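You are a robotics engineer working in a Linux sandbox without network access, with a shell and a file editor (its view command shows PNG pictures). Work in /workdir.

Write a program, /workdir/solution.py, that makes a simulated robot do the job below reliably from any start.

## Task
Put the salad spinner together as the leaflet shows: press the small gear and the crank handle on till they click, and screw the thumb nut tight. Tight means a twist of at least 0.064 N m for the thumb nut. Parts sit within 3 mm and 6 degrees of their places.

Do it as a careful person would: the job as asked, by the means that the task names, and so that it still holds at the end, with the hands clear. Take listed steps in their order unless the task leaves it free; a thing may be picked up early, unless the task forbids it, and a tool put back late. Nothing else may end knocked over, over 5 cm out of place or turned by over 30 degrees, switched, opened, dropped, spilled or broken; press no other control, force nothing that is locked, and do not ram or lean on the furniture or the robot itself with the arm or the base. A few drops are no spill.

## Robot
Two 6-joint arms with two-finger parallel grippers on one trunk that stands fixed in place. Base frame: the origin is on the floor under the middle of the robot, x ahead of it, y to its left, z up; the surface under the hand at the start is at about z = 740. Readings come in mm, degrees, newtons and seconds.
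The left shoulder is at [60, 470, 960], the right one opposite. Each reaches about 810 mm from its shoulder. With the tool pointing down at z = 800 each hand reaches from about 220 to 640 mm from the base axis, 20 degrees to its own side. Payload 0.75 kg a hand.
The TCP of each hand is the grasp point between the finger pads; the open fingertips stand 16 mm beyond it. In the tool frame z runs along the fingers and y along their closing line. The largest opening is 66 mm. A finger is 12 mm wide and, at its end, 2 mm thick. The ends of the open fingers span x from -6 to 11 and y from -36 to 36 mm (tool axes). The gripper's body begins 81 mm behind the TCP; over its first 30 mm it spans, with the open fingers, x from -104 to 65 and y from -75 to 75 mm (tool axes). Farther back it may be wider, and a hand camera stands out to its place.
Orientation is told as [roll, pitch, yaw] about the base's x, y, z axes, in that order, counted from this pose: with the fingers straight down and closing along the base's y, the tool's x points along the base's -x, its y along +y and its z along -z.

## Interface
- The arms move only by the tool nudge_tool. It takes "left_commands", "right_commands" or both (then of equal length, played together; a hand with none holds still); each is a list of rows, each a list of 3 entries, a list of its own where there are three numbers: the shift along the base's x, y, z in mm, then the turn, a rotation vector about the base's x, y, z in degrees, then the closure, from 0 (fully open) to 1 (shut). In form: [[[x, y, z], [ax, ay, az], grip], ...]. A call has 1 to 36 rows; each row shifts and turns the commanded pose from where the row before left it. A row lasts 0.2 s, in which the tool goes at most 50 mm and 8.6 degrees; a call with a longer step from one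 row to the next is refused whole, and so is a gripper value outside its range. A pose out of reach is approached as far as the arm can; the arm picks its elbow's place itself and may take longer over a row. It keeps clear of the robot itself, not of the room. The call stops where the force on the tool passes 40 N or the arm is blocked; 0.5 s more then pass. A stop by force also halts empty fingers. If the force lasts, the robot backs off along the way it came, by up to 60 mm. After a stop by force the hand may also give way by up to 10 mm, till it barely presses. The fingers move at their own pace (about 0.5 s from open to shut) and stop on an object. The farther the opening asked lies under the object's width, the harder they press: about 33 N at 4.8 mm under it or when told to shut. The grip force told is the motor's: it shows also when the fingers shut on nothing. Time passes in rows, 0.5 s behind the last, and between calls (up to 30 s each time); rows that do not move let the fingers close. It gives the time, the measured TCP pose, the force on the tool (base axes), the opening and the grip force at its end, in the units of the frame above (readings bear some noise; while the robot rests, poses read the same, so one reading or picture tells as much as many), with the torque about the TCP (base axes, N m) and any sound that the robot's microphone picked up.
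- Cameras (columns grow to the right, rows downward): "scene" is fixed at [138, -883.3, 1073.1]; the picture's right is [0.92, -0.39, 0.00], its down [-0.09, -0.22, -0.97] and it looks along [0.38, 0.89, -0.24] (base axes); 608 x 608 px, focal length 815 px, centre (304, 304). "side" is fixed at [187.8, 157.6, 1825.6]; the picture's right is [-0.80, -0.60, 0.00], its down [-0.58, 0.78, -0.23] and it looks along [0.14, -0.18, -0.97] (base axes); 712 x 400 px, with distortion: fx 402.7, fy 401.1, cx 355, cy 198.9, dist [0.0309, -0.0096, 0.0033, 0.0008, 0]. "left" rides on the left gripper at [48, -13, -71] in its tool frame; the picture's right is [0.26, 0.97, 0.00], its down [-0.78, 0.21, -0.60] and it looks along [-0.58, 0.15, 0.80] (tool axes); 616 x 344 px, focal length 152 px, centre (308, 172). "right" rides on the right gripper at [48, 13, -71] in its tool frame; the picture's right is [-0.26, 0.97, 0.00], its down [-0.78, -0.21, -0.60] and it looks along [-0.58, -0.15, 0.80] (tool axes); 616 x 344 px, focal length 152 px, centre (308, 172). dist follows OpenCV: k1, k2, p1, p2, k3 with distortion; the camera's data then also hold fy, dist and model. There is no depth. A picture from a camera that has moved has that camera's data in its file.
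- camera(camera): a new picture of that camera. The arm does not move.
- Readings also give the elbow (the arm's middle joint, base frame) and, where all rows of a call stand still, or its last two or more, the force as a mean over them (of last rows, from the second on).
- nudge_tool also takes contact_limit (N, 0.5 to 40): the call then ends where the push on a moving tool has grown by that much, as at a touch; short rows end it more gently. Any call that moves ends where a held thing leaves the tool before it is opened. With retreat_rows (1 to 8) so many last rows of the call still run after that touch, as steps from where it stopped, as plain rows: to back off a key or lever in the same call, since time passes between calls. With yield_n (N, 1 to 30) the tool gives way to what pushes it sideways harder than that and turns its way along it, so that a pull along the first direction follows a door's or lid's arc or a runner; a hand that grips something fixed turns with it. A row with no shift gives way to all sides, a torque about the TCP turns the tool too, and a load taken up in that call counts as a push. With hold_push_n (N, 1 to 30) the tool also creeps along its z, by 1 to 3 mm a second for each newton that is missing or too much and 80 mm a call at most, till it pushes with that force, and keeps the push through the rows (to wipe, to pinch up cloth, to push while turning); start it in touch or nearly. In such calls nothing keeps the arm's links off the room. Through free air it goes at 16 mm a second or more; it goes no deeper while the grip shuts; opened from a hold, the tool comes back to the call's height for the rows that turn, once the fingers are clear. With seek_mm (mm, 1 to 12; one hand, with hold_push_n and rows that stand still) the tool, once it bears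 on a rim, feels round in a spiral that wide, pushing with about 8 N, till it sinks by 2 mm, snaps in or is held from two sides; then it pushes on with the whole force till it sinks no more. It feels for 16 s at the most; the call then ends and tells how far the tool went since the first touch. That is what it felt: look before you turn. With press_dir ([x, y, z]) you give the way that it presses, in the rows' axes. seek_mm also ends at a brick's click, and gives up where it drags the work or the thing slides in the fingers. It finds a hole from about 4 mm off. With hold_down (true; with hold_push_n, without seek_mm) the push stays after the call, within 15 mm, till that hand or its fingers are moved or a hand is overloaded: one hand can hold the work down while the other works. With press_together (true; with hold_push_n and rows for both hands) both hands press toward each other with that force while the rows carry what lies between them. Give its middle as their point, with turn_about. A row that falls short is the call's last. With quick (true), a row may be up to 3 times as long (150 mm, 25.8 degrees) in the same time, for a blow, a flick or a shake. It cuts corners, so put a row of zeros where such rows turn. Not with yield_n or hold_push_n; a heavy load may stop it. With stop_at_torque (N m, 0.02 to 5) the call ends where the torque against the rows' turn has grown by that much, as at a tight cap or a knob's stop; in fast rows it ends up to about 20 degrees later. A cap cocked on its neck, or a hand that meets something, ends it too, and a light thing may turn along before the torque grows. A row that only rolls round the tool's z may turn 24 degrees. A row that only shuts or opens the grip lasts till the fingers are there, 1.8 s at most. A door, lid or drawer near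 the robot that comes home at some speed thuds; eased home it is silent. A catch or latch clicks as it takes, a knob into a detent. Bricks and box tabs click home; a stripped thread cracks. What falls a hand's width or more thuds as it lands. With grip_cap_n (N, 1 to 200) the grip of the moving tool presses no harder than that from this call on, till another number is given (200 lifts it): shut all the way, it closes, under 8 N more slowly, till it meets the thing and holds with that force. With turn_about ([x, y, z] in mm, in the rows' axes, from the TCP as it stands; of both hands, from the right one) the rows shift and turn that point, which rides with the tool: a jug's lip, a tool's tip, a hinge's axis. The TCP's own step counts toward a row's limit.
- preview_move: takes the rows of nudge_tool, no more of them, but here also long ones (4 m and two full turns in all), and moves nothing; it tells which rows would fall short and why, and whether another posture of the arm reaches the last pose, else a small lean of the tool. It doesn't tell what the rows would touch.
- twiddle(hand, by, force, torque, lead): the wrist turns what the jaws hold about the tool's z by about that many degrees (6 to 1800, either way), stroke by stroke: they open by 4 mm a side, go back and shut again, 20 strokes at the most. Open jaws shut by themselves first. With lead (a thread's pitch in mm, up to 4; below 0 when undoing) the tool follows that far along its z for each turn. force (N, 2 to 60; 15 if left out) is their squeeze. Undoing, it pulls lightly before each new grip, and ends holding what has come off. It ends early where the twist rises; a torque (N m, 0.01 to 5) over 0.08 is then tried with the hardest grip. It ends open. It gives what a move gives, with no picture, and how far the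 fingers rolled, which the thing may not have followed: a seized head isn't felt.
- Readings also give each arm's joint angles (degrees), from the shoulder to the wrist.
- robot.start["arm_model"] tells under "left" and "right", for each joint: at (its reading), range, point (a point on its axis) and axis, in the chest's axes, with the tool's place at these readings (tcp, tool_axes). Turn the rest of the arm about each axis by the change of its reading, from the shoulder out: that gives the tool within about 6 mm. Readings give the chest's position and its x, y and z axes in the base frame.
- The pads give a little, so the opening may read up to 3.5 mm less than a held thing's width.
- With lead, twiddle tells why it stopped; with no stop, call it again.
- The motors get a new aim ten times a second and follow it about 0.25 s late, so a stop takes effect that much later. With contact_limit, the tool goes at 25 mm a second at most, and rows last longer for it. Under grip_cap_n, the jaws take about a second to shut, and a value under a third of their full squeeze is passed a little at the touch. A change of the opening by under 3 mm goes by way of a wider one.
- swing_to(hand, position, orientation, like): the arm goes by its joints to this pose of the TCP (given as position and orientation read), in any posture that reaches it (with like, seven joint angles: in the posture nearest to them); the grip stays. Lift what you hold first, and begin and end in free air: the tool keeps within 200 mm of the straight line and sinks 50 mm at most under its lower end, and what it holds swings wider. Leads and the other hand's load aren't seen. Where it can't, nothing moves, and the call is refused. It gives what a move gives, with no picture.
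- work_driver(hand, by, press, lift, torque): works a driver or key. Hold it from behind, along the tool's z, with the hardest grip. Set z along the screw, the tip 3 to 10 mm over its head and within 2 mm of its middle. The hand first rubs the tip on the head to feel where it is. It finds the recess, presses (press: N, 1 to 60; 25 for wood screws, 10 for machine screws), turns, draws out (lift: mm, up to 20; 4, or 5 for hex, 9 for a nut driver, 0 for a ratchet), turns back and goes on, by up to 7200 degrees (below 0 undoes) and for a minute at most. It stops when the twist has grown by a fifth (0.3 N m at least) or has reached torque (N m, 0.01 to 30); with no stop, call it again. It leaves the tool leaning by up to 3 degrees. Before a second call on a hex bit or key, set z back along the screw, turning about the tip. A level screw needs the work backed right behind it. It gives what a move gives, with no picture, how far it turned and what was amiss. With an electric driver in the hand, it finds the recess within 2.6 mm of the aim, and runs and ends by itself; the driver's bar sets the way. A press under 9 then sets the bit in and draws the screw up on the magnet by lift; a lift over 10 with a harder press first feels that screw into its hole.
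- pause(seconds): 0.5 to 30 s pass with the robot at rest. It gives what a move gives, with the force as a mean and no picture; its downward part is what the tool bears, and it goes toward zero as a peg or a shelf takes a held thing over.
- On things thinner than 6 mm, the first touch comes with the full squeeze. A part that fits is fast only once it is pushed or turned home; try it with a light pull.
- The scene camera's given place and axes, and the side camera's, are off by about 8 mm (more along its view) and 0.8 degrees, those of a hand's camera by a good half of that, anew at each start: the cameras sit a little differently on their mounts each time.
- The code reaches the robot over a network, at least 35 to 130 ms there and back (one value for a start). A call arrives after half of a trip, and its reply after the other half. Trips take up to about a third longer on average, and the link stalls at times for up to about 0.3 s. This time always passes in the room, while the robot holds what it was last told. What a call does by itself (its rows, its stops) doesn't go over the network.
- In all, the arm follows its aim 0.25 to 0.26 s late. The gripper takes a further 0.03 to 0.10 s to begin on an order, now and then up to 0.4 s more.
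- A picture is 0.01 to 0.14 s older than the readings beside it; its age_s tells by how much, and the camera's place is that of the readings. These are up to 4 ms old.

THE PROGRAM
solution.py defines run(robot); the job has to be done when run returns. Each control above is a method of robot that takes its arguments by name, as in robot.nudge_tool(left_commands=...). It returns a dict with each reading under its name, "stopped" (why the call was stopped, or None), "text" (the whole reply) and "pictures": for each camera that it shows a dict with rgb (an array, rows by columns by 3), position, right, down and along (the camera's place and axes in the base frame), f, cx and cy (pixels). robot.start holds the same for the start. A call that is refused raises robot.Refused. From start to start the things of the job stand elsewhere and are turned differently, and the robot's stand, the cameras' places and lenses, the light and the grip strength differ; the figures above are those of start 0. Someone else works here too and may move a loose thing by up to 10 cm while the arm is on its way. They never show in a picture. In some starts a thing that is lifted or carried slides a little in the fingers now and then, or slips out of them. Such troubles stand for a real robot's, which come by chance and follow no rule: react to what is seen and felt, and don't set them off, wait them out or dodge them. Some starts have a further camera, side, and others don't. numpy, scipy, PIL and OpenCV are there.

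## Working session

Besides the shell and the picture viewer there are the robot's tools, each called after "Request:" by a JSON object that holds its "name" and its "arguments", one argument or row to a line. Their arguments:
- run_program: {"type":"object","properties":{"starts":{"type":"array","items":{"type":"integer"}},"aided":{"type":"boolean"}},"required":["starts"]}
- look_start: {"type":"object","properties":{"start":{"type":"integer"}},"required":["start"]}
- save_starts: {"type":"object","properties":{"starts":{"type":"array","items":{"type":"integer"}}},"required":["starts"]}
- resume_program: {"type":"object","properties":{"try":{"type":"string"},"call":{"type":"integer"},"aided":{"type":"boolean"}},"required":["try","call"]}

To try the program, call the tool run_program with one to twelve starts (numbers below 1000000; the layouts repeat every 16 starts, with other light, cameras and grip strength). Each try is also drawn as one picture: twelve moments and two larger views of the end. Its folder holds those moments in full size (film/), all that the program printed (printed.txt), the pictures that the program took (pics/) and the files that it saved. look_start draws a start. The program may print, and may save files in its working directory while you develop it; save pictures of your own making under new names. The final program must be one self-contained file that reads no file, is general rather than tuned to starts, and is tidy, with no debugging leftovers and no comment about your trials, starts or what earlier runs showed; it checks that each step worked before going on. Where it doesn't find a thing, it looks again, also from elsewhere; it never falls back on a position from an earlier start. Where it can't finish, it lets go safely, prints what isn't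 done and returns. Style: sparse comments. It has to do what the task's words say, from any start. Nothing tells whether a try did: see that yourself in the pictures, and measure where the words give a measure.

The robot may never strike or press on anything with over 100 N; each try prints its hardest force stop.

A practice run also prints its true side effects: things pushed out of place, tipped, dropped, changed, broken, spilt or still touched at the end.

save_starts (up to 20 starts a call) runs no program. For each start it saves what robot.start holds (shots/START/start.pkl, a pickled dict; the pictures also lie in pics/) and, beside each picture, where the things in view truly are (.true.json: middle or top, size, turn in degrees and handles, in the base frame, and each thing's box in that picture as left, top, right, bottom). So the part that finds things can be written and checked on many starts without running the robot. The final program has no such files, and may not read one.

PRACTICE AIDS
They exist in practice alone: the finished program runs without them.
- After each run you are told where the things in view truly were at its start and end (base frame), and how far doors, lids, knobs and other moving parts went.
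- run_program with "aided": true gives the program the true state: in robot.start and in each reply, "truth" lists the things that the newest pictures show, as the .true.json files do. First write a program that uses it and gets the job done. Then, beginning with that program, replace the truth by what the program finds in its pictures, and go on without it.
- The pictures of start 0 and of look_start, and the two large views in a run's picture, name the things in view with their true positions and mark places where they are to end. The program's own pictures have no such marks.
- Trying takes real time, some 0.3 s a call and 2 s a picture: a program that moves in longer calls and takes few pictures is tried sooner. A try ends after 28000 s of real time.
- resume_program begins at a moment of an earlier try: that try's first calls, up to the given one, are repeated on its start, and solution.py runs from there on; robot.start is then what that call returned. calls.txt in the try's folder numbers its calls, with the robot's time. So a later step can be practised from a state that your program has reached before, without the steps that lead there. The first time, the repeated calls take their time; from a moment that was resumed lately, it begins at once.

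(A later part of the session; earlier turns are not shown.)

```bash
cd /workdir && cat src/20_vision.py src/30_shapes.py
```

```text
# ---------------------------------------------------------------- pictures

def mount(side):
    """Nominal place and axes (rows: right, down, along) of a hand's camera in its tool frame."""
    s = -SIDE[side]
    along = unit([-0.5767, -0.1526 * s, 0.8025])
    right = unit([-0.256 * s, 0.9667, 0])
    right = unit(right - along * (along @ right))
    return np.array([48.05, 12.8 * s, -70.8]), np.array([right, np.cross(along, right), along])


def finger_edges(width):
    """Points and tangents on the outline of both fingers, in the tool frame."""
    points, tangents = [], []
    for s in (1, -1):
        for a, b, t in (((8.65, 2.0, 15.65), (15.55, 16.6, -18), np.linspace(0.08, 1, 24)),
                        ((-1.04, 0.14, 15.65), (8.65, 0.14, 15.65), np.linspace(0.2, 0.8, 6)),
                        ((-25.2, 6.8, -52), (-1.04, 0.11, 15.65), np.linspace(0, 0.95, 36))):
            a, b = (np.array([x, s * (width / 2 + y), z]) for x, y, z in (a, b))
            points.append(a + (b - a) * t[:, None])
            tangents.append(np.tile(unit(b - a) * s, (len(t), 1)))
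    return np.vstack(points), np.vstack(tangents)


FINGER_SLICES = [(15.65, -1.0, 8.7, 0.0, 2.0), (-18, -13.0, 15.6, 0.0, 16.6), (-35, -19.0, 24.0, 2.0, 26.0),
                 (-52, -25.2, 31.0, 5.0, 33.0), (-62, -27.0, 28.0, 5.0, 33.0)]


def finger_solids(width):
    for s in (1, -1):
        boxes = [[(x, s * (width / 2 + y), z) for x in (x0, x1) for y in (y0, y1)]
                 for z, x0, x1, y0, y1 in FINGER_SLICES]
        for a, b in zip(boxes, boxes[1:]):
            yield np.array(a + b)


class View:
    """One picture of a hand's camera, with the pose that the arm read for its tool."""

    def __init__(self, arm, picture, width):
        self.arm, self.width = arm, width
        self.rgb = np.asarray(picture["rgb"], np.float32)
        self.f, self.centre = picture["f"], np.array([picture["cx"], picture["cy"]]) - 0.5
        place, axes = mount(arm.side)
        u, _, v = np.linalg.svd(np.array([picture["right"], picture["down"], picture["along"]]).T @ axes)
        self.read = np.asarray(picture["position"], float) - u @ v @ place - arm.bias, u @ v
        self.hidden, self.maps = [], {}
        self.place()

    def place(self):
        self.p, self.R = self.arm.forward(inverse(self.arm.side, *self.read))
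        place, axes = self.arm.lens
        self.eye, self.axes = self.p + self.R @ place, axes @ self.R.T
        return self

    def hide(self, solids):
        self.hidden = list(solids)
        self.maps.pop("clear", None)

    def pixels(self, points):
        c = (np.asarray(points) - self.eye) @ self.axes.T
        return self.f * c[..., :2] / np.maximum(c[..., 2:], 4.0) + self.centre

    def on_plane(self, uv, z):
        uv = (np.asarray(uv, float) - self.centre) / self.f
        d = np.concatenate([uv, np.ones(uv.shape[:-1] + (1,))], -1) @ self.axes
        return self.eye + d * (z - self.eye[2]) / np.minimum(d[..., 2:], -1e-3)

    def clear(self):
        """1 where neither the fingers nor what they hold hide the room."""
        if "clear" not in self.maps:
            mask = np.ones(self.rgb.shape[:2], np.uint8)
            for solid in [self.p + s @ self.R.T for s in finger_solids(self.width)] + self.hidden:
                uv = self.pixels(solid).astype(np.float32)
                cv2.fillConvexPoly(mask, np.rint(cv2.convexHull(uv)).astype(np.int32), 0)
            mask[0] = mask[-50:] = mask[:, [0, -1]] = 0
            self.maps["clear"] = cv2.erode(mask, np.ones((3, 3), np.uint8)).astype(np.float32)
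        return self.maps["clear"]

    def colour(self, name):
        """How much each pixel looks like that colour, 0 to 1."""
        if name not in self.maps:
            r, g, b = np.moveaxis(gaussian_filter(self.rgb, (0.5, 0.5, 0)) * self.arm.gain + 5, 2, 0)
            rg, gb = np.log(r / g), np.log(g / b)
            self.maps[name] = {
                "green": lambda: ramp(-rg, 0.02, 0.22) * ramp(gb, 0.1, 0.26),
                "ring": lambda: ramp(-rg, -0.08, 0.1) * ramp(gb, 0.03, 0.1),
                "orange": lambda: ramp(rg, 0.28, 0.46) * ramp(gb / np.maximum(rg, 0.3), 0.45, 0.75),
                "red": lambda: ramp(rg - 1.3 * gb, 0.0, 0.35) * ramp(rg, 0.15, 0.4),
                "white": lambda: ramp(-np.hypot(rg - 0.03, gb - 0.07), -0.27, -0.12) * ramp(g, 70, 125),
                "wood": lambda: ramp(-np.hypot(rg - 0.22, (gb - 0.36) * 0.7), -0.17, -0.11) * ramp(g, 55, 75),
                "dark": lambda: -np.log(r + g + b + 60) * 1.5,
            }[name]().astype(np.float32)
        return self.maps[name]

    def sample(self, image, uv):
        return map_coordinates(image, [uv[..., 1], uv[..., 0]], order=1, mode="nearest")

    def edges(self, uv, normals, colour, span):
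        """Where the colour ends along each outward normal, and how sure that is."""
        s = np.arange(-span - 3, span + 3.01, 0.25)
        line = uv[:, None] + s[None, :, None] * normals[:, None]
        slopes = [gaussian_filter1d(self.sample(layer, line), 2.6, axis=1, order=1) * 4
                  for layer in np.moveaxis(self.rgb, 2, 0)]
        strength = np.sqrt(sum(g ** 2 for g in slopes))
        like = gaussian_filter1d(self.sample(self.colour(colour), line), 2, axis=1)
        gate = np.clip(np.roll(like, 7, 1) - np.roll(like, -7, 1), 0, 1)
        peak = (strength >= np.roll(strength, 1, 1)) & (strength > np.roll(strength, -1, 1))
        score = np.sqrt(np.minimum(strength, 60)) * gate * peak * (1 - 0.35 * (s / (span + 1)) ** 2)
        i, k = np.arange(len(uv)), np.argmax(score[:, 12:-12], 1) + 12
        a, b, c = strength[i, k - 1], strength[i, k], strength[i, k + 1]
        offset = s[k] + 0.25 * np.clip(0.5 * (a - c) / np.minimum(a - 2 * b + c, -1e-6), -1, 1)
        return uv + offset[:, None] * normals, ramp(score[i, k], 0.25, 1.8)

    def from_above(self, image, z, corner, size, step):
        """The image laid flat on the plane at height z; rows run along x, columns along y."""
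        x, y = np.meshgrid(*(corner[i] + step * np.arange(size[i]) for i in (0, 1)), indexing="ij")
        uv = self.pixels(np.dstack([x, y, np.full(x.shape, z)])).astype(np.float32)
        return cv2.remap(image, uv[..., 0], uv[..., 1], cv2.INTER_LINEAR)


def calibrate_lens(side, views):
    """The camera's true place on the gripper, from the outline of the open fingers against all that lay behind them."""
    place, axes = mount(side)
    view = copy(views[0])
    view.rgb = np.max([v.rgb for v in views], 0)
    light = view.rgb.sum(2)
    finger = ramp(-light / np.percentile(light, 70), -0.85, -0.42)
    view.maps = {"finger": finger}
    points, tangents = finger_edges(np.mean([v.width for v in views]))

    def pixels(points, x):
        c = (points - place - x[..., None, :3]) @ (rot(x[3:]) if x.ndim == 1 else np.eye(3)) @ axes.T
        return view.f * c[..., :2] / c[..., 2:] + view.centre

    def normals(x):
        t = pixels(points + 0.1 * tangents, x) - pixels(points, x)
        return np.c_[t[:, 1], -t[:, 0]] / np.linalg.norm(t, axis=1)[:, None]

    def refine(x):
        for span in (4, 3, 2):
            n = normals(x)
            edges, sure = view.edges(pixels(points, x), n, "finger", span)
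            x, _ = solve(lambda v: np.sum((pixels(points, v) - edges) * n, 1) * sure, x, span / 7,
                         lambda v: v * np.repeat([0.07, 1.2], 3))
        return x

    def contrast(x):
        uv, n = pixels(points, x), 1.5 * normals(x)
        return np.sum(view.sample(finger, uv - n) - view.sample(finger, uv + n)) - 2 * x[3:] @ x[3:]

    grid = np.mgrid[-16:16.1:1, -13:13.1:1, -19.5:19.6:1.5].reshape(3, -1).T
    uv = np.clip(np.rint(pixels(points, grid)).astype(int), 0, np.array(light.shape[::-1]) - 1)
    slope = sum(gaussian_filter(finger, 2, order=order)[uv[..., 1], uv[..., 0]] @ normals(np.zeros(6))[:, i]
                for i, order in enumerate([(0, 1), (1, 0)]))
    starts = []
    for _ in range(8):
        starts.append(grid[np.argmin(slope)])
        slope[np.linalg.norm(grid - starts[-1], axis=1) < 3] = 0
    x = max((refine(np.r_[start, 0, 0, 0]) for start in starts), key=contrast)
    return place + x[:3], axes @ rot(x[3:]).T


def white_balance(view):
    """Channel gains that give the table top its usual colour."""
    top = view.from_above(view.rgb * view.clear()[..., None], TABLE, (260, -550), (100, 275), 4.0).reshape(-1, 3) + 5
    ratios = np.log(top[:, :2] / top[:, 1:])
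    usual = middle = np.array([0.22, 0.35])
    for radius in (0.17, 0.1, 0.07):
        wood = (np.linalg.norm(ratios - middle, axis=1) < radius) & (top[:, 1] > 60)
        if wood.sum() < 200:
            return np.ones(3)
        middle = np.median(ratios[wood], 0)
    return np.exp([usual[0] - middle[0], 0, middle[1] - usual[1]]) * 130 / np.median(top[wood, 1])

# ---------------------------------------------------------------- the parts' shapes

def circle(radius, z, x=0.0, count=48):
    a = np.linspace(0, 2 * np.pi, count, endpoint=False)
    return np.c_[x + radius * np.cos(a), radius * np.sin(a), np.full(count, float(z))]


def turned(*profile, x=0.0, count=48):
    return np.vstack([circle(r, z, x, count) for r, z in profile])


def teeth(count, profile, z0, z1):
    tooth = np.array([(r, s * half, z) for r, half in profile for s in (1, -1) for z in (z0, z1)], float)
    return [tooth @ spin(360 * i / count).T for i in range(count)]


def bar(x0, x1, half, z0, z1):
    return np.array([(x, y, z) for x in (x0, x1) for y in (-half, half) for z in (z0, z1)], float)


class Shape:
    """Convex solids whose joint outline shows in one colour, and rings that bound a colour or a dark hole."""

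    def __init__(self, colour, solids, rings=()):
        self.colour, self.solids, self.rings = colour, solids, rings

    def outline(self, view, p, R, spacing=2.0):
        """Visible edges as (points in the part's frame, pixels, outward normals, colour)."""
        found = []
        hulls = []
        for solid in self.solids:
            uv = view.pixels(p + solid @ R.T)
            order = cv2.convexHull(uv.astype(np.float32), returnPoints=False).ravel()
            hulls.append((solid[order], uv[order]))
        if hulls:
            points, uv, normals = map(np.vstack, zip(*(self.along(view, p, R, *h, spacing) for h in hulls)))
            mask = np.zeros(np.array(view.rgb.shape[:2]) * 2, np.uint8)
            for _, corners in hulls:
                cv2.fillConvexPoly(mask, np.rint(corners * 32).astype(np.int32), 1, shift=4)
            free = view.sample(mask.astype(np.float32), (uv + normals) * 2) < 0.4
            found.append((points[free], uv[free], normals[free], self.colour))
        for ring, colour, side in self.rings:
            points, uv, normals = self.along(view, p, R, ring, view.pixels(p + ring @ R.T), spacing / 2)
            found.append((points, uv, normals * side, colour))
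        visible = []
        for points, uv, normals, colour in found:
            keep = np.minimum(view.sample(view.clear(), uv), view.sample(view.clear(), uv + normals)) > 0.9
            visible.append((points[keep], uv[keep], normals[keep], colour))
        return [edge for edge in visible if len(edge[0])]

    @staticmethod
    def along(view, p, R, corners, uv, spacing):
        step = np.roll(uv, -1, 0) - uv
        length = np.maximum(np.linalg.norm(step, axis=1), 1e-6)
        ends = np.cumsum(length)
        count = int(np.clip(ends[-1] / spacing, 8, 260))
        at = (np.arange(count) + 0.5) * ends[-1] / count
        i = np.searchsorted(ends, at)
        points = corners[i] + (np.roll(corners, -1, 0) - corners)[i] * (1 - (ends[i] - at) / length[i])[:, None]
        sense = np.sign(np.sum(uv[:, 0] * step[:, 1] - uv[:, 1] * step[:, 0]))
        return points, view.pixels(p + points @ R.T), sense * np.c_[step[i, 1], -step[i, 0]] / length[i, None]


class Pose:
    """A part's pose: p is the middle of its underside, R's third column its axis."""

    def __init__(self, p, R=np.eye(3), support=0.0, count=0, info=None):
        self.p, self.R, self.support, self.count, self.info = np.array(p, float), R, support, count, info

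    def at(self, x=0.0, z=0.0):
        return self.p + self.R @ [x, 0, z]


def fit(shape, view, guess, spans=(6, 3, 2, 1.5), shift=(30, 30, 30), tilt=5.0, turn=0.01, axes=np.eye(3)):
    """Fits the shape's edges to the picture. shift, tilt and turn say how well the guess is known on those axes."""
    sigma = np.r_[shift, np.ones(2) * tilt, turn]
    pose = lambda v: (guess.p + axes @ v[:3], rot(axes @ v[3:]) @ guess.R)
    x, H, seen = np.zeros(6), None, []

    def misses(v):
        p, R = pose(v)
        return np.concatenate([np.sum((view.pixels(p + points @ R.T) - edges) * normals, 1) * sure
                               for points, normals, edges, sure in seen])

    for span in spans:
        seen = [(points, normals, *view.edges(uv, normals, colour, span))
                for points, uv, normals, colour in shape.outline(view, *pose(x))]
        if not seen:
            return Pose(guess.p, guess.R)
        x, H = solve(misses, x, max(0.35, span / 5), lambda v: v / sigma, steps=3)
    sure = np.concatenate([edge[-1] for edge in seen])
    hits = (np.abs(misses(x)) < 0.9 * sure) & (sure > 0.25)
    return Pose(*pose(x), float(hits.mean()), int(hits.sum()), H)


STUD, PIN = 49.5, 48.0
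SHAPES = {
    "bowl": Shape("ring", [], [(circle(74, 4), "ring", 1)]),
    "basket": Shape("green", [turned((62, 0), (78, 60), (78, 64))]),
    "disc": Shape("orange", [turned((79, 7.5), (79, 10.5))]),
    "lid": Shape("white", [turned((91, 6), (91, 9))], [(circle(6, 21), "dark", 1)]),
    "gear": Shape("orange", [turned((11.5, 0), (11.5, 10), (10.5, 13.5), count=24)]
                  + teeth(12, [(11, 2.0), (16.3, 0.7)], 0, 10)),
    "wheel": Shape("green", [turned((33, 0), (33, 8)), turned((11, 8), (11, 22), count=24),
                             bar(0, PIN + 3, 5.7, 16, 22), turned((9.2, 21), (9.2, 22), x=PIN, count=24),
                             turned((4, 22), (4, 37), x=PIN, count=16)]
                   + teeth(30, [(32.5, 2.0), (37.5, 0.7)], 0, 8), [(circle(5.3, 22), "dark", 1)]),
    "nut": Shape("red", [turned((9, 0), (13.5, 3), (13.5, 14), count=32)]),
    "handle": Shape("white", [turned((9.5, 0), (9.5, 20), count=32),
                              turned((9.5, 16), (12, 20), (12, 26), (9, 30), count=32)]),
}
HELD = {**SHAPES, "basket": Shape("green", SHAPES["basket"].solids, [
    (circle(74.4, 56), "green", -1), (circle(69.3, 36.5), "green", 1), (circle(67.5, 30), "green", -1)])}
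WHEEL_FROM_BELOW = Shape("green", SHAPES["wheel"].solids, [(circle(5.3, 0), "dark", 1)])
HANDLE_FROM_BELOW = Shape("white", SHAPES["handle"].solids, [(circle(4.3, 0), "dark", 1)])
STUD_TIP = Shape("dark", [turned((4, -9), (4, -1), (3.2, 0), count=16)])
```

```bash
cd /workdir && cat src/35_find.py
```

```text
# ---------------------------------------------------------------- finding parts

# radius and height of the round face that shows best from above
FACES = {"bowl": (74, 4), "basket": (78, 62), "disc": (79, 8), "lid": (91, 9),
         "wheel": (35, 6), "gear": (14, 8), "nut": (13.5, 10), "handle": (12, 20)}
# how the handle lies on its side and the wheel on its back
FALLEN = {"handle": rot([-83, 0, 0]), "wheel": rot([-165.7, 0, 0]) @ spin(-90)}
WORKTOP = np.array([[225.0, -640.0], [715.0, 640.0]])


def round_mask(radius, size):
    return (np.hypot(*np.ogrid[-size:size + 1, -size:size + 1]) <= radius).astype(np.float32)


def candidates(view, name, base, near=None, within=None):
    """Places on the plane at height base where a round patch has the part's colour and size."""
    radius, level = FACES[name]
    step = 2.0 if radius < 40 else 4.0
    low, high = WORKTOP if near is None else (near[:2] - within, near[:2] + within)
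    corner, size = low - radius - 20, ((high - low + 2 * radius + 40) / step).astype(int)
    clear = view.from_above(view.clear(), base + level, corner, size, step)
    like = view.from_above(view.colour(SHAPES[name].colour), base + level, corner, size, step) * clear
    band = lambda a, b: round_mask(b / step, int(b / step) + 1) - round_mask(a / step, int(b / step) + 1)
    bands = (band(61, 74), band(25, 55)) if name == "bowl" else (band(-1, radius), band(radius + 4, radius + 14))
    (inside, inside_seen), (outside, outside_seen) = (
        [cv2.filter2D(m, -1, k / k.sum(), borderType=cv2.BORDER_CONSTANT) for m in (like, clear)] for k in bands)
    score = inside / (inside_seen + 0.02) - outside / (outside_seen + 0.02)
    score *= np.minimum(inside_seen, outside_seen) > (0.7 if radius < 40 else 0.4)
    found = []
    for _ in range(4):
        i = np.array(np.unravel_index(np.argmax(score), score.shape))
        if score[tuple(i)] < 0.25:
            break
        place = corner + i * step
        if np.all(place > np.maximum(low, WORKTOP[0] - 50)) and np.all(place < np.minimum(high, WORKTOP[1])):
            found.append((np.r_[place, base], float(score[tuple(i)])))
        cv2.circle(score, (int(i[1]), int(i[0])), int(1.5 * radius / step), 0, -1)
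    return found


def best_turn(view, pose, colour, inside, beside, angles):
    """The pose turned about its axis so that the inside points show the colour, but not those angles beside them."""
    outside = np.vstack([inside @ spin(a).T for a in beside])

    def mean(points, R):
        uv = view.pixels(pose.p + points @ R.T)
        seen = view.sample(view.clear(), uv)
        return np.sum(view.sample(view.colour(colour), uv) * seen), np.sum(seen)

    def contrast(R):
        (a, m), (b, n) = mean(inside, R), mean(outside, R)
        return (a / m - b / n) * min(m / len(inside) * 1.5, 1) if min(m, n) > 1 else 0.0

    return Pose(pose.p, max((pose.R @ spin(a) for a in angles), key=contrast))


def with_turn(view, name, pose):
    """Finds how the part is turned, for those where it shows."""
    if name == "wheel":
        crank = [(x, y, 22) for x in range(30, 56, 3) for y in (-4, 0, 4)] + [(PIN, 0, z) for z in range(22, 37)]
        return best_turn(view, pose, "green", np.array(crank), (-30, 30), range(0, 360, 2))
    if name == "gear":
        tips = np.vstack([circle(r, 10, count=12) for r in (13, 14, 15)])
        return best_turn(view, pose, "orange", tips, (15,), range(0, 30, 3))
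    if name == "lid":
        section = (0, 0), (2.5, 0), (-2.5, 0), (0, 2.5), (0, -2.5)
        stud = [(STUD + x, y, z) for x, y in section for z in range(24, 54, 3)]
        return best_turn(view, pose, "dark", np.array(stud), (-25, 25), range(0, 360, 2))
    return pose


def turn_to_stud(view, lid, known):
    """Turns the lid's pose to where the stud's tip shows; if it is hidden, to the known turn."""
    rough = with_turn(view, "lid", lid).R
    turns = [rough] if known is None else [lid.R @ spin(heading(lid.R.T @ known[:, 0])), rough]
    tip = max((fit(STUD_TIP, view, Pose(lid.p + R @ spin(a) @ [STUD, 0, 54]), (4, 2, 1.5), (2, 2, 0.01), 0.01)
               for R in turns for a in range(-6, 7, 3)), key=lambda pose: pose.support * min(pose.count, 12))
    if tip.support > 0.35 and tip.count > 8:
        lid.R = lid.R @ spin(heading(lid.R.T @ (tip.p - lid.p)))
    else:
        stud = lid.p + turned((8, 30), (8, 54), x=STUD, count=8) @ turns[0].T
        lid.R = rough if view.sample(view.clear(), view.pixels(stud)).min() > 0.5 else turns[0]


def lies(pose):
    return tilt_of(pose.R) > 45


def on_its_head(name, pose):
    return name == "handle" and tilt_of(pose.R) > 135


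def lowest(name, R):
    return np.min(np.vstack(SHAPES[name].solids) @ R[2])


def footing(name, pose):
    """The height of what a part stands or lies on."""
    return pose.p[2] + (lowest(name, pose.R) if name in FALLEN else 0)


def fallen_handle(view, p):
    """The best fit of the handle on its side or on its head, where a standing one would show at p."""
    middle = view.on_plane(view.pixels(p + 20 * UP), p[2] + 11.4)
    turns = [spin(a) @ FALLEN["handle"] for a in range(0, 360, 30)]
    guesses = [(SHAPES["handle"], Pose(middle - 15 * R[:, 2], R)) for R in turns]
    guesses.append((HANDLE_FROM_BELOW, Pose(middle + 18 * UP, DOWN)))
    return max((fit(shape, view, guess, (4, 2, 1.5), (30, 30, 2), 0.7, 15.0) for shape, guess in guesses),
               key=lambda pose: pose.support)


def fallen_wheel(view, p):
    """The best fit of the wheel propped up on something or on its back, where a level one would show at p."""
    middle, crank = view.on_plane(view.pixels(p + 6 * UP), p[2] + 22) + 2 * UP, circle(5, -7, x=52, count=12)
    back = best_turn(view, Pose(middle), "green", crank, (-30, 30), range(0, 360, 3)).R
    upright = with_turn(view, "wheel", Pose(p + 3 * UP)).R
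    guesses = [(WHEEL_FROM_BELOW, Pose(middle + 4 * toward(a), spin(b - 90) @ back @ FALLEN["wheel"]))
               for a in (0, 120, 240) for b in (-8, -4, 0, 4, 8)]
    guesses += [(SHAPES["wheel"], Pose(p + 6 * UP, rot(12 * toward(a)) @ spin(b) @ upright))
                for a in range(0, 360, 90) for b in (-4, 0, 4)]
    return max((fit(shape, view, guess, (8, 4, 2, 1.5), (30, 30, 4), 10.0, 3.0) for shape, guess in guesses),
               key=lambda pose: pose.support)


def detect(view, name, base=TABLE + 2, near=None, within=None, avoid=(), known=None, least=0.5):
    """The best fit of the part in the picture, or None. known is how the part was turned when last seen."""
    best, big = None, FACES[name][0] > 40
    spans, tilt = ((8, 4, 2, 1.5), 3.0) if big else ((4, 2, 1.5), 0.7)
    turn = 3.0 if name in ("wheel", "gear") else 0.01
    for p, score in candidates(view, name, base, near, within):
        if any(norm(flat(p - c)) < r for c, r in avoid):
            continue
        guesses = [Pose(p) if big else with_turn(view, name, Pose(p))]
        if name == "wheel" and known is not None:
            guesses.append(Pose(p, spin(heading(known[:, 0]))))
        for shift in [np.zeros(3)] + [3 * toward(a) for a in range(0, 360, 90) if near is not None and score > 0.5]:
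            pose = max((fit(SHAPES[name], view, Pose(guess.p + shift, guess.R), spans, (30, 30, 3), tilt, turn)
                        for guess in guesses), key=lambda pose: pose.support)
            pose.score = score * pose.support
            if pose.support > least and abs(pose.p[2] - base) < 22 and (best is None or pose.score > best.score):
                best = pose
            if pose.support > (0.88 if big else 0.7):
                break
        fallen, doubt, enough = (fallen_wheel, 0.62, 0.55) if name == "wheel" else (fallen_handle, 0.85, 0.7)
        if name in FALLEN and base < TABLE + 15 and near is not None and score > 0.4 and pose.support < doubt:
            pose = fallen(view, p)
            pose.score = score * (pose.support - 0.1)
            if pose.support > enough and (best is None or pose.score > best.score):
                best = pose
    if best and name == "lid":
        turn_to_stud(view, best, known)
    return best


def slide(shape, view, guess, turns, leans):
    """The held part's pose, searched along the ways in which it can slide, tip and turn in the fingers."""
    edges = [e for e in shape.outline(view, guess.p, guess.R, 4.0) if e[3] == shape.colour]
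    if not edges:
        return guess
    points, _, normals = (np.vstack([e[i] for e in edges]) for i in range(3))
    pivot, best = view.p + 8 * view.R[:, 2], (-np.inf, guess)
    like, clear, limit = view.colour(shape.colour), view.clear(), np.array(view.rgb.shape[1::-1]) - 1
    at = lambda image, uv: image[tuple(np.moveaxis(np.clip(np.rint(uv), 0, limit).astype(int), 2, 0)[::-1])]
    shifts = np.mgrid[-6:6.1:1.0, 0:1, -9:30.1:1.5].reshape(3, -1).T
    strict = 1.5 * (len(edges) > 1)  # among several rings, one that misses the part shows that they are mixed up
    for tip, lean in product(range(-15, 16, 3), leans):
        swung = rot(view.R @ [lean, tip, 0])
        p = pivot + swung @ (guess.p - pivot) + shifts @ view.R.T
        for turn in turns:
            R = swung @ guess.R @ spin(turn)
            uv = view.pixels(p[:, None] + points @ R.T)
            seen, inside = at(clear, uv), at(like, uv - 2.5 * normals)
            step = (inside - at(like, uv + 2.5 * normals) - strict * (1 - inside)) * seen
            score = step.sum(1) / (seen.sum(1) + 0.2 * len(points))
            score = score - 0.004 * (abs(tip) + 2 * abs(lean) + np.linalg.norm(shifts, axis=1))
            best = max(best, (score.max(), Pose(p[np.argmax(score)], R)), key=lambda c: c[0])
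    return best[1]
```

Request:
{"name": "run_program", "arguments": {
  "starts": [212,213,214,215,216,217,218,219,220,221,222,223],
  "aided": false
}}

```text
start 212: the program ran to its end; ended at 463 s after 397 calls; force stops 0; side effects: none; picture: runs/064_start212/film.png
truly, at the start (base frame, mm): spinner bowl middle [420.0, -29.0, 783.0], turned 83.0 degrees; spinner basket middle [429.0, 288.0, 776.0], turned -89.0 degrees; drive disc middle [584.0, 187.0, 766.0], turned -89.0 degrees; spinner lid middle [552.0, -310.0, 771.0], turned -90.0 degrees; crank wheel middle [372.0, -429.0, 762.0], turned 149.0 degrees; small gear middle [306.0, -170.0, 747.0], turned -55.0 degrees; thumb nut middle [422.0, -301.0, 751.0], turned -22.0 degrees; crank handle middle [334.0, -263.0, 759.0], turned -91.0 degrees; black parts tray middle [490.0, -355.0, 746.0], turned -90.0 degrees; grey parts tray middle [505.0, 240.0, 746.0], turned -89.0 degrees; green napkin middle [497.0, -686.0, 758.0]
truly, at the end (base frame, mm): spinner bowl middle [364.0, -5.0, 783.0], turned 88.0 degrees; spinner basket middle [365.0, -5.0, 781.0], turned -119.0 degrees; drive disc middle [364.0, -6.0, 829.0], turned -122.0 degrees; spinner lid middle [364.0, -5.0, 847.0], turned -134.0 degrees; crank wheel middle [322.0, -48.0, 859.0], turned -135.0 degrees; small gear middle [364.0, -6.0, 848.0], turned -52.0 degrees; thumb nut middle [329.0, -42.0, 870.0], turned 0.0 degrees; crank handle middle [295.0, -75.0, 878.0], turned -119.0 degrees; black parts tray middle [490.0, -355.0, 746.0], turned -90.0 degrees; grey parts tray middle [505.0, 240.0, 746.0], turned -89.0 degrees
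The salad spinner is put together.

start 213: the program ran to its end; ended at 491 s after 437 calls; force stops 0; side effects: none; picture: runs/064_start213/film.png
truly, at the start (base frame, mm): spinner bowl middle [515.0, -15.0, 783.0], turned -90.0 degrees; spinner basket middle [439.0, 306.0, 776.0], turned -93.0 degrees; drive disc middle [586.0, 192.0, 766.0], turned -93.0 degrees; spinner lid middle [552.0, -260.0, 771.0], turned -90.0 degrees; crank wheel middle [383.0, -359.0, 762.0], turned -7.0 degrees; small gear middle [365.0, 42.0, 747.0], turned 97.0 degrees; thumb nut middle [377.0, -127.0, 747.0], turned 94.0 degrees; crank handle middle [333.0, -274.0, 759.0], turned 179.0 degrees; grey parts tray middle [511.0, 251.0, 746.0], turned -93.0 degrees; black parts tray middle [490.0, -305.0, 746.0], turned -90.0 degrees
truly, at the end (base frame, mm): spinner bowl middle [395.0, 4.0, 783.0], turned -100.0 degrees; spinner basket middle [395.0, 4.0, 781.0], turned -136.0 degrees; drive disc middle [395.0, 3.0, 829.0], turned -70.0 degrees; spinner lid middle [394.0, 3.0, 847.0], turned -141.0 degrees; crank wheel middle [347.0, -35.0, 859.0], turned -145.0 degrees; small gear middle [395.0, 3.0, 848.0], turned 74.0 degrees; thumb nut middle [355.0, -30.0, 870.0], turned 78.0 degrees; crank handle middle [316.0, -57.0, 878.0], turned 152.0 degrees; black parts tray middle [490.0, -305.0, 746.0], turned -90.0 degrees; grey parts tray middle [511.0, 251.0, 746.0], turned -93.0 degrees; green napkin middle [498.0, -636.0, 758.0]
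The salad spinner is put together.

start 214: the program ran to its end; ended at 462 s after 402 calls; force stops 0; side effects: none; picture: runs/064_start214/film.png
truly, at the start (base frame, mm): spinner bowl middle [438.0, 41.0, 783.0], turned -95.0 degrees; spinner basket middle [481.0, 384.0, 776.0], turned -93.0 degrees; drive disc middle [628.0, 271.0, 766.0], turned -93.0 degrees; spinner lid middle [612.0, -194.0, 772.0], turned -179.0 degrees; crank wheel middle [548.0, -439.0, 759.0], turned 70.0 degrees; small gear middle [413.0, -134.0, 751.0], turned 110.0 degrees; thumb nut middle [471.0, -276.0, 751.0], turned 93.0 degrees; crank handle middle [489.0, -140.0, 759.0], turned 122.0 degrees; black parts tray middle [544.0, -255.0, 746.0], turned -90.0 degrees; grey parts tray middle [553.0, 330.0, 746.0], turned -93.0 degrees
truly, at the end (base frame, mm): spinner bowl middle [438.0, 14.0, 783.0], turned -102.0 degrees; spinner basket middle [438.0, 14.0, 781.0], turned -133.0 degrees; drive disc middle [437.0, 13.0, 829.0], turned -133.0 degrees; spinner lid middle [437.0, 13.0, 847.0], turned -132.0 degrees; crank wheel middle [397.0, -32.0, 859.0], turned -132.0 degrees; small gear middle [437.0, 13.0, 848.0], turned -177.0 degrees; thumb nut middle [403.0, -25.0, 870.0], turned 126.0 degrees; crank handle middle [371.0, -60.0, 878.0], turned 145.0 degrees; grey parts tray middle [553.0, 330.0, 746.0], turned -93.0 degrees; black parts tray middle [551.0, -245.0, 746.0], turned -91.0 degrees; green napkin middle [548.0, -586.0, 758.0]
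The salad spinner is put together.

start 215: the program ran to its end; ended at 475 s after 404 calls; force stops 0; side effects: none; picture: runs/064_start215/film.png
truly, at the start (base frame, mm): spinner bowl middle [519.0, 132.0, 783.0], turned -84.0 degrees; spinner basket middle [428.0, 493.0, 776.0], turned -93.0 degrees; drive disc middle [574.0, 379.0, 766.0], turned -93.0 degrees; spinner lid middle [553.0, -98.0, 771.0], turned -92.0 degrees; crank wheel middle [390.0, -200.0, 762.0], turned 84.0 degrees; small gear middle [320.0, 231.0, 747.0], turned -152.0 degrees; thumb nut middle [347.0, -80.0, 751.0], turned 165.0 degrees; crank handle middle [604.0, -217.0, 759.0], turned 73.0 degrees; black parts tray middle [490.0, -141.0, 746.0], turned -92.0 degrees
truly, at the end (base frame, mm): spinner bowl middle [382.0, 90.0, 783.0], turned -93.0 degrees; spinner basket middle [382.0, 90.0, 781.0], turned -152.0 degrees; drive disc middle [381.0, 90.0, 829.0], turned -48.0 degrees; spinner lid middle [381.0, 89.0, 847.0], turned -125.0 degrees; crank wheel middle [346.0, 40.0, 859.0], turned -127.0 degrees; small gear middle [381.0, 90.0, 848.0], turned -164.0 degrees; thumb nut middle [351.0, 47.0, 870.0], turned -139.0 degrees; crank handle middle [322.0, 9.0, 878.0], turned 110.0 degrees; grey parts tray middle [500.0, 439.0, 746.0], turned -93.0 degrees; black parts tray middle [490.0, -141.0, 746.0], turned -92.0 degrees; green napkin middle [498.0, -486.0, 758.0]
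The salad spinner is put together.

start 216: the program ran to its end; ended at 460 s after 391 calls; force stops 0; side effects: none; picture: runs/064_start216/film.png
truly, at the start (base frame, mm): spinner bowl middle [522.0, -18.0, 783.0], turned -84.0 degrees; spinner basket middle [434.0, 330.0, 776.0], turned -91.0 degrees; drive disc middle [585.0, 223.0, 766.0], turned -91.0 degrees; spinner lid middle [540.0, -243.0, 771.0], turned -86.0 degrees; crank wheel middle [370.0, -371.0, 762.0], turned -131.0 degrees; small gear middle [370.0, 37.0, 747.0], turned 30.0 degrees; thumb nut middle [547.0, -378.0, 751.0], turned -62.0 degrees; crank handle middle [477.0, -377.0, 759.0], turned -174.0 degrees; black parts tray middle [481.0, -291.0, 746.0], turned -86.0 degrees; grey parts tray middle [508.0, 279.0, 746.0], turned -91.0 degrees
truly, at the end (base frame, mm): spinner bowl middle [428.0, -10.0, 783.0], turned -100.0 degrees; spinner basket middle [428.0, -11.0, 781.0], turned -147.0 degrees; drive disc middle [428.0, -11.0, 829.0], turned -139.0 degrees; spinner lid middle [427.0, -11.0, 847.0], turned -149.0 degrees; crank wheel middle [376.0, -43.0, 859.0], turned -141.0 degrees; small gear middle [428.0, -11.0, 848.0], turned 3.0 degrees; thumb nut middle [383.0, -37.0, 870.0], turned -42.0 degrees; crank handle middle [346.0, -67.0, 878.0], turned -132.0 degrees; black parts tray middle [481.0, -291.0, 746.0], turned -86.0 degrees; grey parts tray middle [508.0, 279.0, 746.0], turned -91.0 degrees; green napkin middle [497.0, -636.0, 758.0]
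The salad spinner is put together.

start 217: the program ran to its end; ended at 443 s after 394 calls; force stops 0; side effects: none; picture: runs/064_start217/film.png
truly, at the start (base frame, mm): spinner bowl middle [465.0, 35.0, 783.0], turned -90.0 degrees; spinner basket middle [377.0, 353.0, 776.0], turned -93.0 degrees; drive disc middle [525.0, 241.0, 766.0], turned -93.0 degrees; spinner lid middle [516.0, -257.0, 771.0], turned 138.0 degrees; crank wheel middle [313.0, -335.0, 762.0], turned 134.0 degrees; small gear middle [505.0, -88.0, 747.0], turned -100.0 degrees; thumb nut middle [286.0, 12.0, 747.0], turned 60.0 degrees; crank handle middle [286.0, -138.0, 759.0], turned 164.0 degrees; black parts tray middle [440.0, -255.0, 746.0], turned -90.0 degrees; grey parts tray middle [449.0, 299.0, 746.0], turned -93.0 degrees
truly, at the end (base frame, mm): spinner bowl middle [357.0, 42.0, 783.0], turned -89.0 degrees; spinner basket middle [357.0, 42.0, 781.0], turned -129.0 degrees; drive disc middle [356.0, 41.0, 829.0], turned -127.0 degrees; spinner lid middle [355.0, 41.0, 847.0], turned -133.0 degrees; crank wheel middle [315.0, -4.0, 859.0], turned -129.0 degrees; small gear middle [356.0, 41.0, 848.0], turned -126.0 degrees; thumb nut middle [321.0, 3.0, 870.0], turned 53.0 degrees; crank handle middle [291.0, -34.0, 878.0], turned -150.0 degrees; black parts tray middle [440.0, -255.0, 746.0], turned -90.0 degrees; grey parts tray middle [449.0, 299.0, 746.0], turned -93.0 degrees; green napkin middle [448.0, -586.0, 758.0]
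The salad spinner is put together.

start 218: the program ran to its end; ended at 498 s after 412 calls; force stops 0; side effects: none; picture: runs/064_start218/film.png
truly, at the start (base frame, mm): spinner bowl middle [533.0, 48.0, 783.0], turned -77.0 degrees; spinner basket middle [426.0, 393.0, 776.0], turned -94.0 degrees; drive disc middle [571.0, 276.0, 766.0], turned -94.0 degrees; spinner lid middle [552.0, -210.0, 771.0], turned -90.0 degrees; crank wheel middle [381.0, -310.0, 762.0], turned 57.0 degrees; small gear middle [589.0, -342.0, 751.0], turned 129.0 degrees; thumb nut middle [316.0, 2.0, 747.0], turned 106.0 degrees; crank handle middle [347.0, -154.0, 759.0], turned -48.0 degrees; black parts tray middle [490.0, -255.0, 746.0], turned -90.0 degrees; grey parts tray middle [497.0, 337.0, 746.0], turned -94.0 degrees
truly, at the end (base frame, mm): spinner bowl middle [377.0, -1.0, 783.0], turned -78.0 degrees; spinner basket middle [377.0, -1.0, 781.0], turned -138.0 degrees; drive disc middle [377.0, 0.0, 829.0], turned -57.0 degrees; spinner lid middle [377.0, -1.0, 847.0], turned -135.0 degrees; crank wheel middle [335.0, -44.0, 859.0], turned -134.0 degrees; small gear middle [377.0, 0.0, 848.0], turned -175.0 degrees; thumb nut middle [341.0, -37.0, 870.0], turned 84.0 degrees; crank handle middle [308.0, -71.0, 878.0], turned 2.0 degrees; grey parts tray middle [497.0, 337.0, 746.0], turned -94.0 degrees; black parts tray middle [490.0, -255.0, 746.0], turned -90.0 degrees; green napkin middle [497.0, -586.0, 758.0]
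The salad spinner is put together.

start 219: the program ran to its end; ended at 467 s after 395 calls; force stops 0; side effects: none; picture: runs/064_start219/film.png
truly, at the start (base frame, mm): spinner bowl middle [343.0, -57.0, 783.0], turned -102.0 degrees; spinner basket middle [352.0, 271.0, 776.0], turned -88.0 degrees; drive disc middle [509.0, 172.0, 766.0], turned -88.0 degrees; spinner lid middle [501.0, -305.0, 771.0], turned -93.0 degrees; crank wheel middle [324.0, -265.0, 762.0], turned -66.0 degrees; small gear middle [552.0, 4.0, 747.0], turned 43.0 degrees; thumb nut middle [491.0, -523.0, 747.0], turned 169.0 degrees; crank handle middle [523.0, -93.0, 755.0], turned -150.0 degrees; black parts tray middle [436.0, -347.0, 746.0], turned -93.0 degrees; green napkin middle [447.0, -686.0, 758.0]
truly, at the end (base frame, mm): spinner bowl middle [356.0, -26.0, 783.0], turned -102.0 degrees; spinner basket middle [356.0, -27.0, 781.0], turned -113.0 degrees; drive disc middle [355.0, -27.0, 829.0], turned -109.0 degrees; spinner lid middle [355.0, -28.0, 847.0], turned -129.0 degrees; crank wheel middle [317.0, -74.0, 859.0], turned -131.0 degrees; small gear middle [355.0, -27.0, 848.0], turned -13.0 degrees; thumb nut middle [323.0, -67.0, 870.0], turned -53.0 degrees; crank handle middle [292.0, -103.0, 878.0], turned -131.0 degrees; black parts tray middle [436.0, -347.0, 746.0], turned -93.0 degrees; grey parts tray middle [429.0, 224.0, 746.0], turned -88.0 degrees; green napkin middle [447.0, -686.0, 758.0]
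The salad spinner is put together.

start 220: the program ran to its end; ended at 538 s after 464 calls; force stops 0; side effects: none; picture: runs/064_start220/film.png
truly, at the start (base frame, mm): spinner bowl middle [576.0, -24.0, 783.0], turned 76.0 degrees; spinner basket middle [411.0, 311.0, 776.0], turned -84.0 degrees; drive disc middle [575.0, 224.0, 766.0], turned -84.0 degrees; spinner lid middle [572.0, -279.0, 772.0], turned 64.0 degrees; crank wheel middle [395.0, -374.0, 762.0], turned -90.0 degrees; small gear middle [349.0, 4.0, 747.0], turned -31.0 degrees; thumb nut middle [298.0, -390.0, 747.0], turned 70.0 degrees; crank handle middle [297.0, -229.0, 755.0], turned -166.0 degrees; black parts tray middle [490.0, -305.0, 746.0], turned -90.0 degrees; grey parts tray middle [491.0, 270.0, 746.0], turned -84.0 degrees
truly, at the end (base frame, mm): spinner bowl middle [364.0, 9.0, 783.0], turned 80.0 degrees; spinner basket middle [363.0, 9.0, 781.0], turned -109.0 degrees; drive disc middle [364.0, 9.0, 829.0], turned -101.0 degrees; spinner lid middle [364.0, 8.0, 847.0], turned -126.0 degrees; crank wheel middle [329.0, -40.0, 859.0], turned -127.0 degrees; small gear middle [364.0, 9.0, 848.0], turned -11.0 degrees; thumb nut middle [334.0, -33.0, 870.0], turned 105.0 degrees; crank handle middle [305.0, -71.0, 878.0], turned -154.0 degrees; black parts tray middle [490.0, -305.0, 746.0], turned -90.0 degrees; grey parts tray middle [491.0, 270.0, 746.0], turned -84.0 degrees; green napkin middle [498.0, -636.0, 758.0]
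Trouble: stopped in row 7 (left hand): the held thing left the tool; the commanded pose is now the measured one.
Trouble: stopped in row 8 (right hand): the held thing left the tool; the commanded pose is now the measured one.
The salad spinner is put together.

start 221: the program ran to its end; ended at 550 s after 458 calls; force stops 0; side effects: none; picture: runs/064_start221/film.png
truly, at the start (base frame, mm): spinner bowl middle [514.0, 110.0, 783.0], turned 91.0 degrees; spinner basket middle [355.0, 461.0, 776.0], turned -89.0 degrees; drive disc middle [510.0, 360.0, 766.0], turned -89.0 degrees; spinner lid middle [502.0, -110.0, 771.0], turned -90.0 degrees; crank wheel middle [367.0, -273.0, 762.0], turned -96.0 degrees; small gear middle [300.0, -42.0, 751.0], turned -7.0 degrees; thumb nut middle [538.0, -237.0, 751.0], turned 136.0 degrees; crank handle middle [286.0, -175.0, 759.0], turned -105.0 degrees; black parts tray middle [440.0, -155.0, 746.0], turned -90.0 degrees; grey parts tray middle [431.0, 413.0, 746.0], turned -89.0 degrees
truly, at the end (base frame, mm): spinner bowl middle [362.0, 77.0, 783.0], turned 79.0 degrees; spinner basket middle [362.0, 77.0, 781.0], turned -148.0 degrees; drive disc middle [362.0, 76.0, 829.0], turned -140.0 degrees; spinner lid middle [361.0, 76.0, 847.0], turned -128.0 degrees; crank wheel middle [324.0, 29.0, 859.0], turned -126.0 degrees; small gear middle [362.0, 76.0, 848.0], turned -27.0 degrees; thumb nut middle [330.0, 36.0, 870.0], turned 159.0 degrees; crank handle middle [302.0, -2.0, 878.0], turned 145.0 degrees; grey parts tray middle [431.0, 413.0, 746.0], turned -89.0 degrees; black parts tray middle [440.0, -156.0, 746.0], turned -90.0 degrees; green napkin middle [447.0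, -486.0, 758.0]
The salad spinner is put together.

start 222: the program ran to its end; ended at 460 s after 408 calls; force stops 0; side effects: none; picture: runs/064_start222/film.png
truly, at the start (base frame, mm): spinner bowl middle [486.0, 50.0, 783.0], turned -173.0 degrees; spinner basket middle [475.0, 373.0, 776.0], turned -84.0 degrees; drive disc middle [638.0, 285.0, 766.0], turned -84.0 degrees; spinner lid middle [606.0, -231.0, 771.0], turned -85.0 degrees; crank wheel middle [445.0, -325.0, 762.0], turned -90.0 degrees; small gear middle [446.0, -80.0, 747.0], turned 88.0 degrees; thumb nut middle [349.0, -287.0, 747.0], turned 167.0 degrees; crank handle middle [491.0, -450.0, 755.0], turned -14.0 degrees; black parts tray middle [540.0, -255.0, 746.0], turned -90.0 degrees; grey parts tray middle [555.0, 331.0, 746.0], turned -84.0 degrees
truly, at the end (base frame, mm): spinner bowl middle [419.0, 21.0, 783.0], turned -177.0 degrees; spinner basket middle [419.0, 21.0, 781.0], turned -135.0 degrees; drive disc middle [419.0, 21.0, 829.0], turned -128.0 degrees; spinner lid middle [417.0, 21.0, 847.0], turned -144.0 degrees; crank wheel middle [369.0, -15.0, 859.0], turned -145.0 degrees; small gear middle [419.0, 21.0, 848.0], turned 57.0 degrees; thumb nut middle [376.0, -9.0, 870.0], turned -179.0 degrees; crank handle middle [338.0, -37.0, 878.0], turned 41.0 degrees; black parts tray middle [540.0, -255.0, 746.0], turned -90.0 degrees; grey parts tray middle [555.0, 331.0, 746.0], turned -84.0 degrees; green napkin middle [547.0, -586.0, 758.0]
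Trouble: stopped in row 3 (left hand): the held thing left the tool; the commanded pose is now the measured one.
The salad spinner is put together.

start 223: the program ran to its end; ended at 478 s after 392 calls; force stops 0; side effects: none; picture: runs/064_start223/film.png
truly, at the start (base frame, mm): spinner bowl middle [512.0, 53.0, 783.0], turned 179.0 degrees; spinner basket middle [375.0, 384.0, 776.0], turned -96.0 degrees; drive disc middle [516.0, 264.0, 766.0], turned -96.0 degrees; spinner lid middle [491.0, -214.0, 771.0], turned -87.0 degrees; crank wheel middle [332.0, -299.0, 762.0], turned -51.0 degrees; small gear middle [510.0, -364.0, 751.0], turned 118.0 degrees; thumb nut middle [269.0, 54.0, 747.0], turned -4.0 degrees; crank handle middle [417.0, -396.0, 759.0], turned 115.0 degrees; black parts tray middle [432.0, -262.0, 746.0], turned -87.0 degrees; grey parts tray middle [444.0, 326.0, 746.0], turned -96.0 degrees
truly, at the end (base frame, mm): spinner bowl middle [360.0, -4.0, 783.0], turned 176.0 degrees; spinner basket middle [360.0, -3.0, 781.0], turned -137.0 degrees; drive disc middle [360.0, -3.0, 829.0], turned -145.0 degrees; spinner lid middle [361.0, -2.0, 847.0], turned -132.0 degrees; crank wheel middle [319.0, -45.0, 859.0], turned -142.0 degrees; small gear middle [360.0, -3.0, 848.0], turned 176.0 degrees; thumb nut middle [327.0, -40.0, 870.0], turned -22.0 degrees; crank handle middle [289.0, -69.0, 878.0], turned 102.0 degrees; grey parts tray middle [444.0, 326.0, 746.0], turned -96.0 degrees; black parts tray middle [432.0, -262.0, 746.0], turned -87.0 degrees; green napkin middle [447.0, -586.0, 758.0]
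The salad spinner is put together.
```

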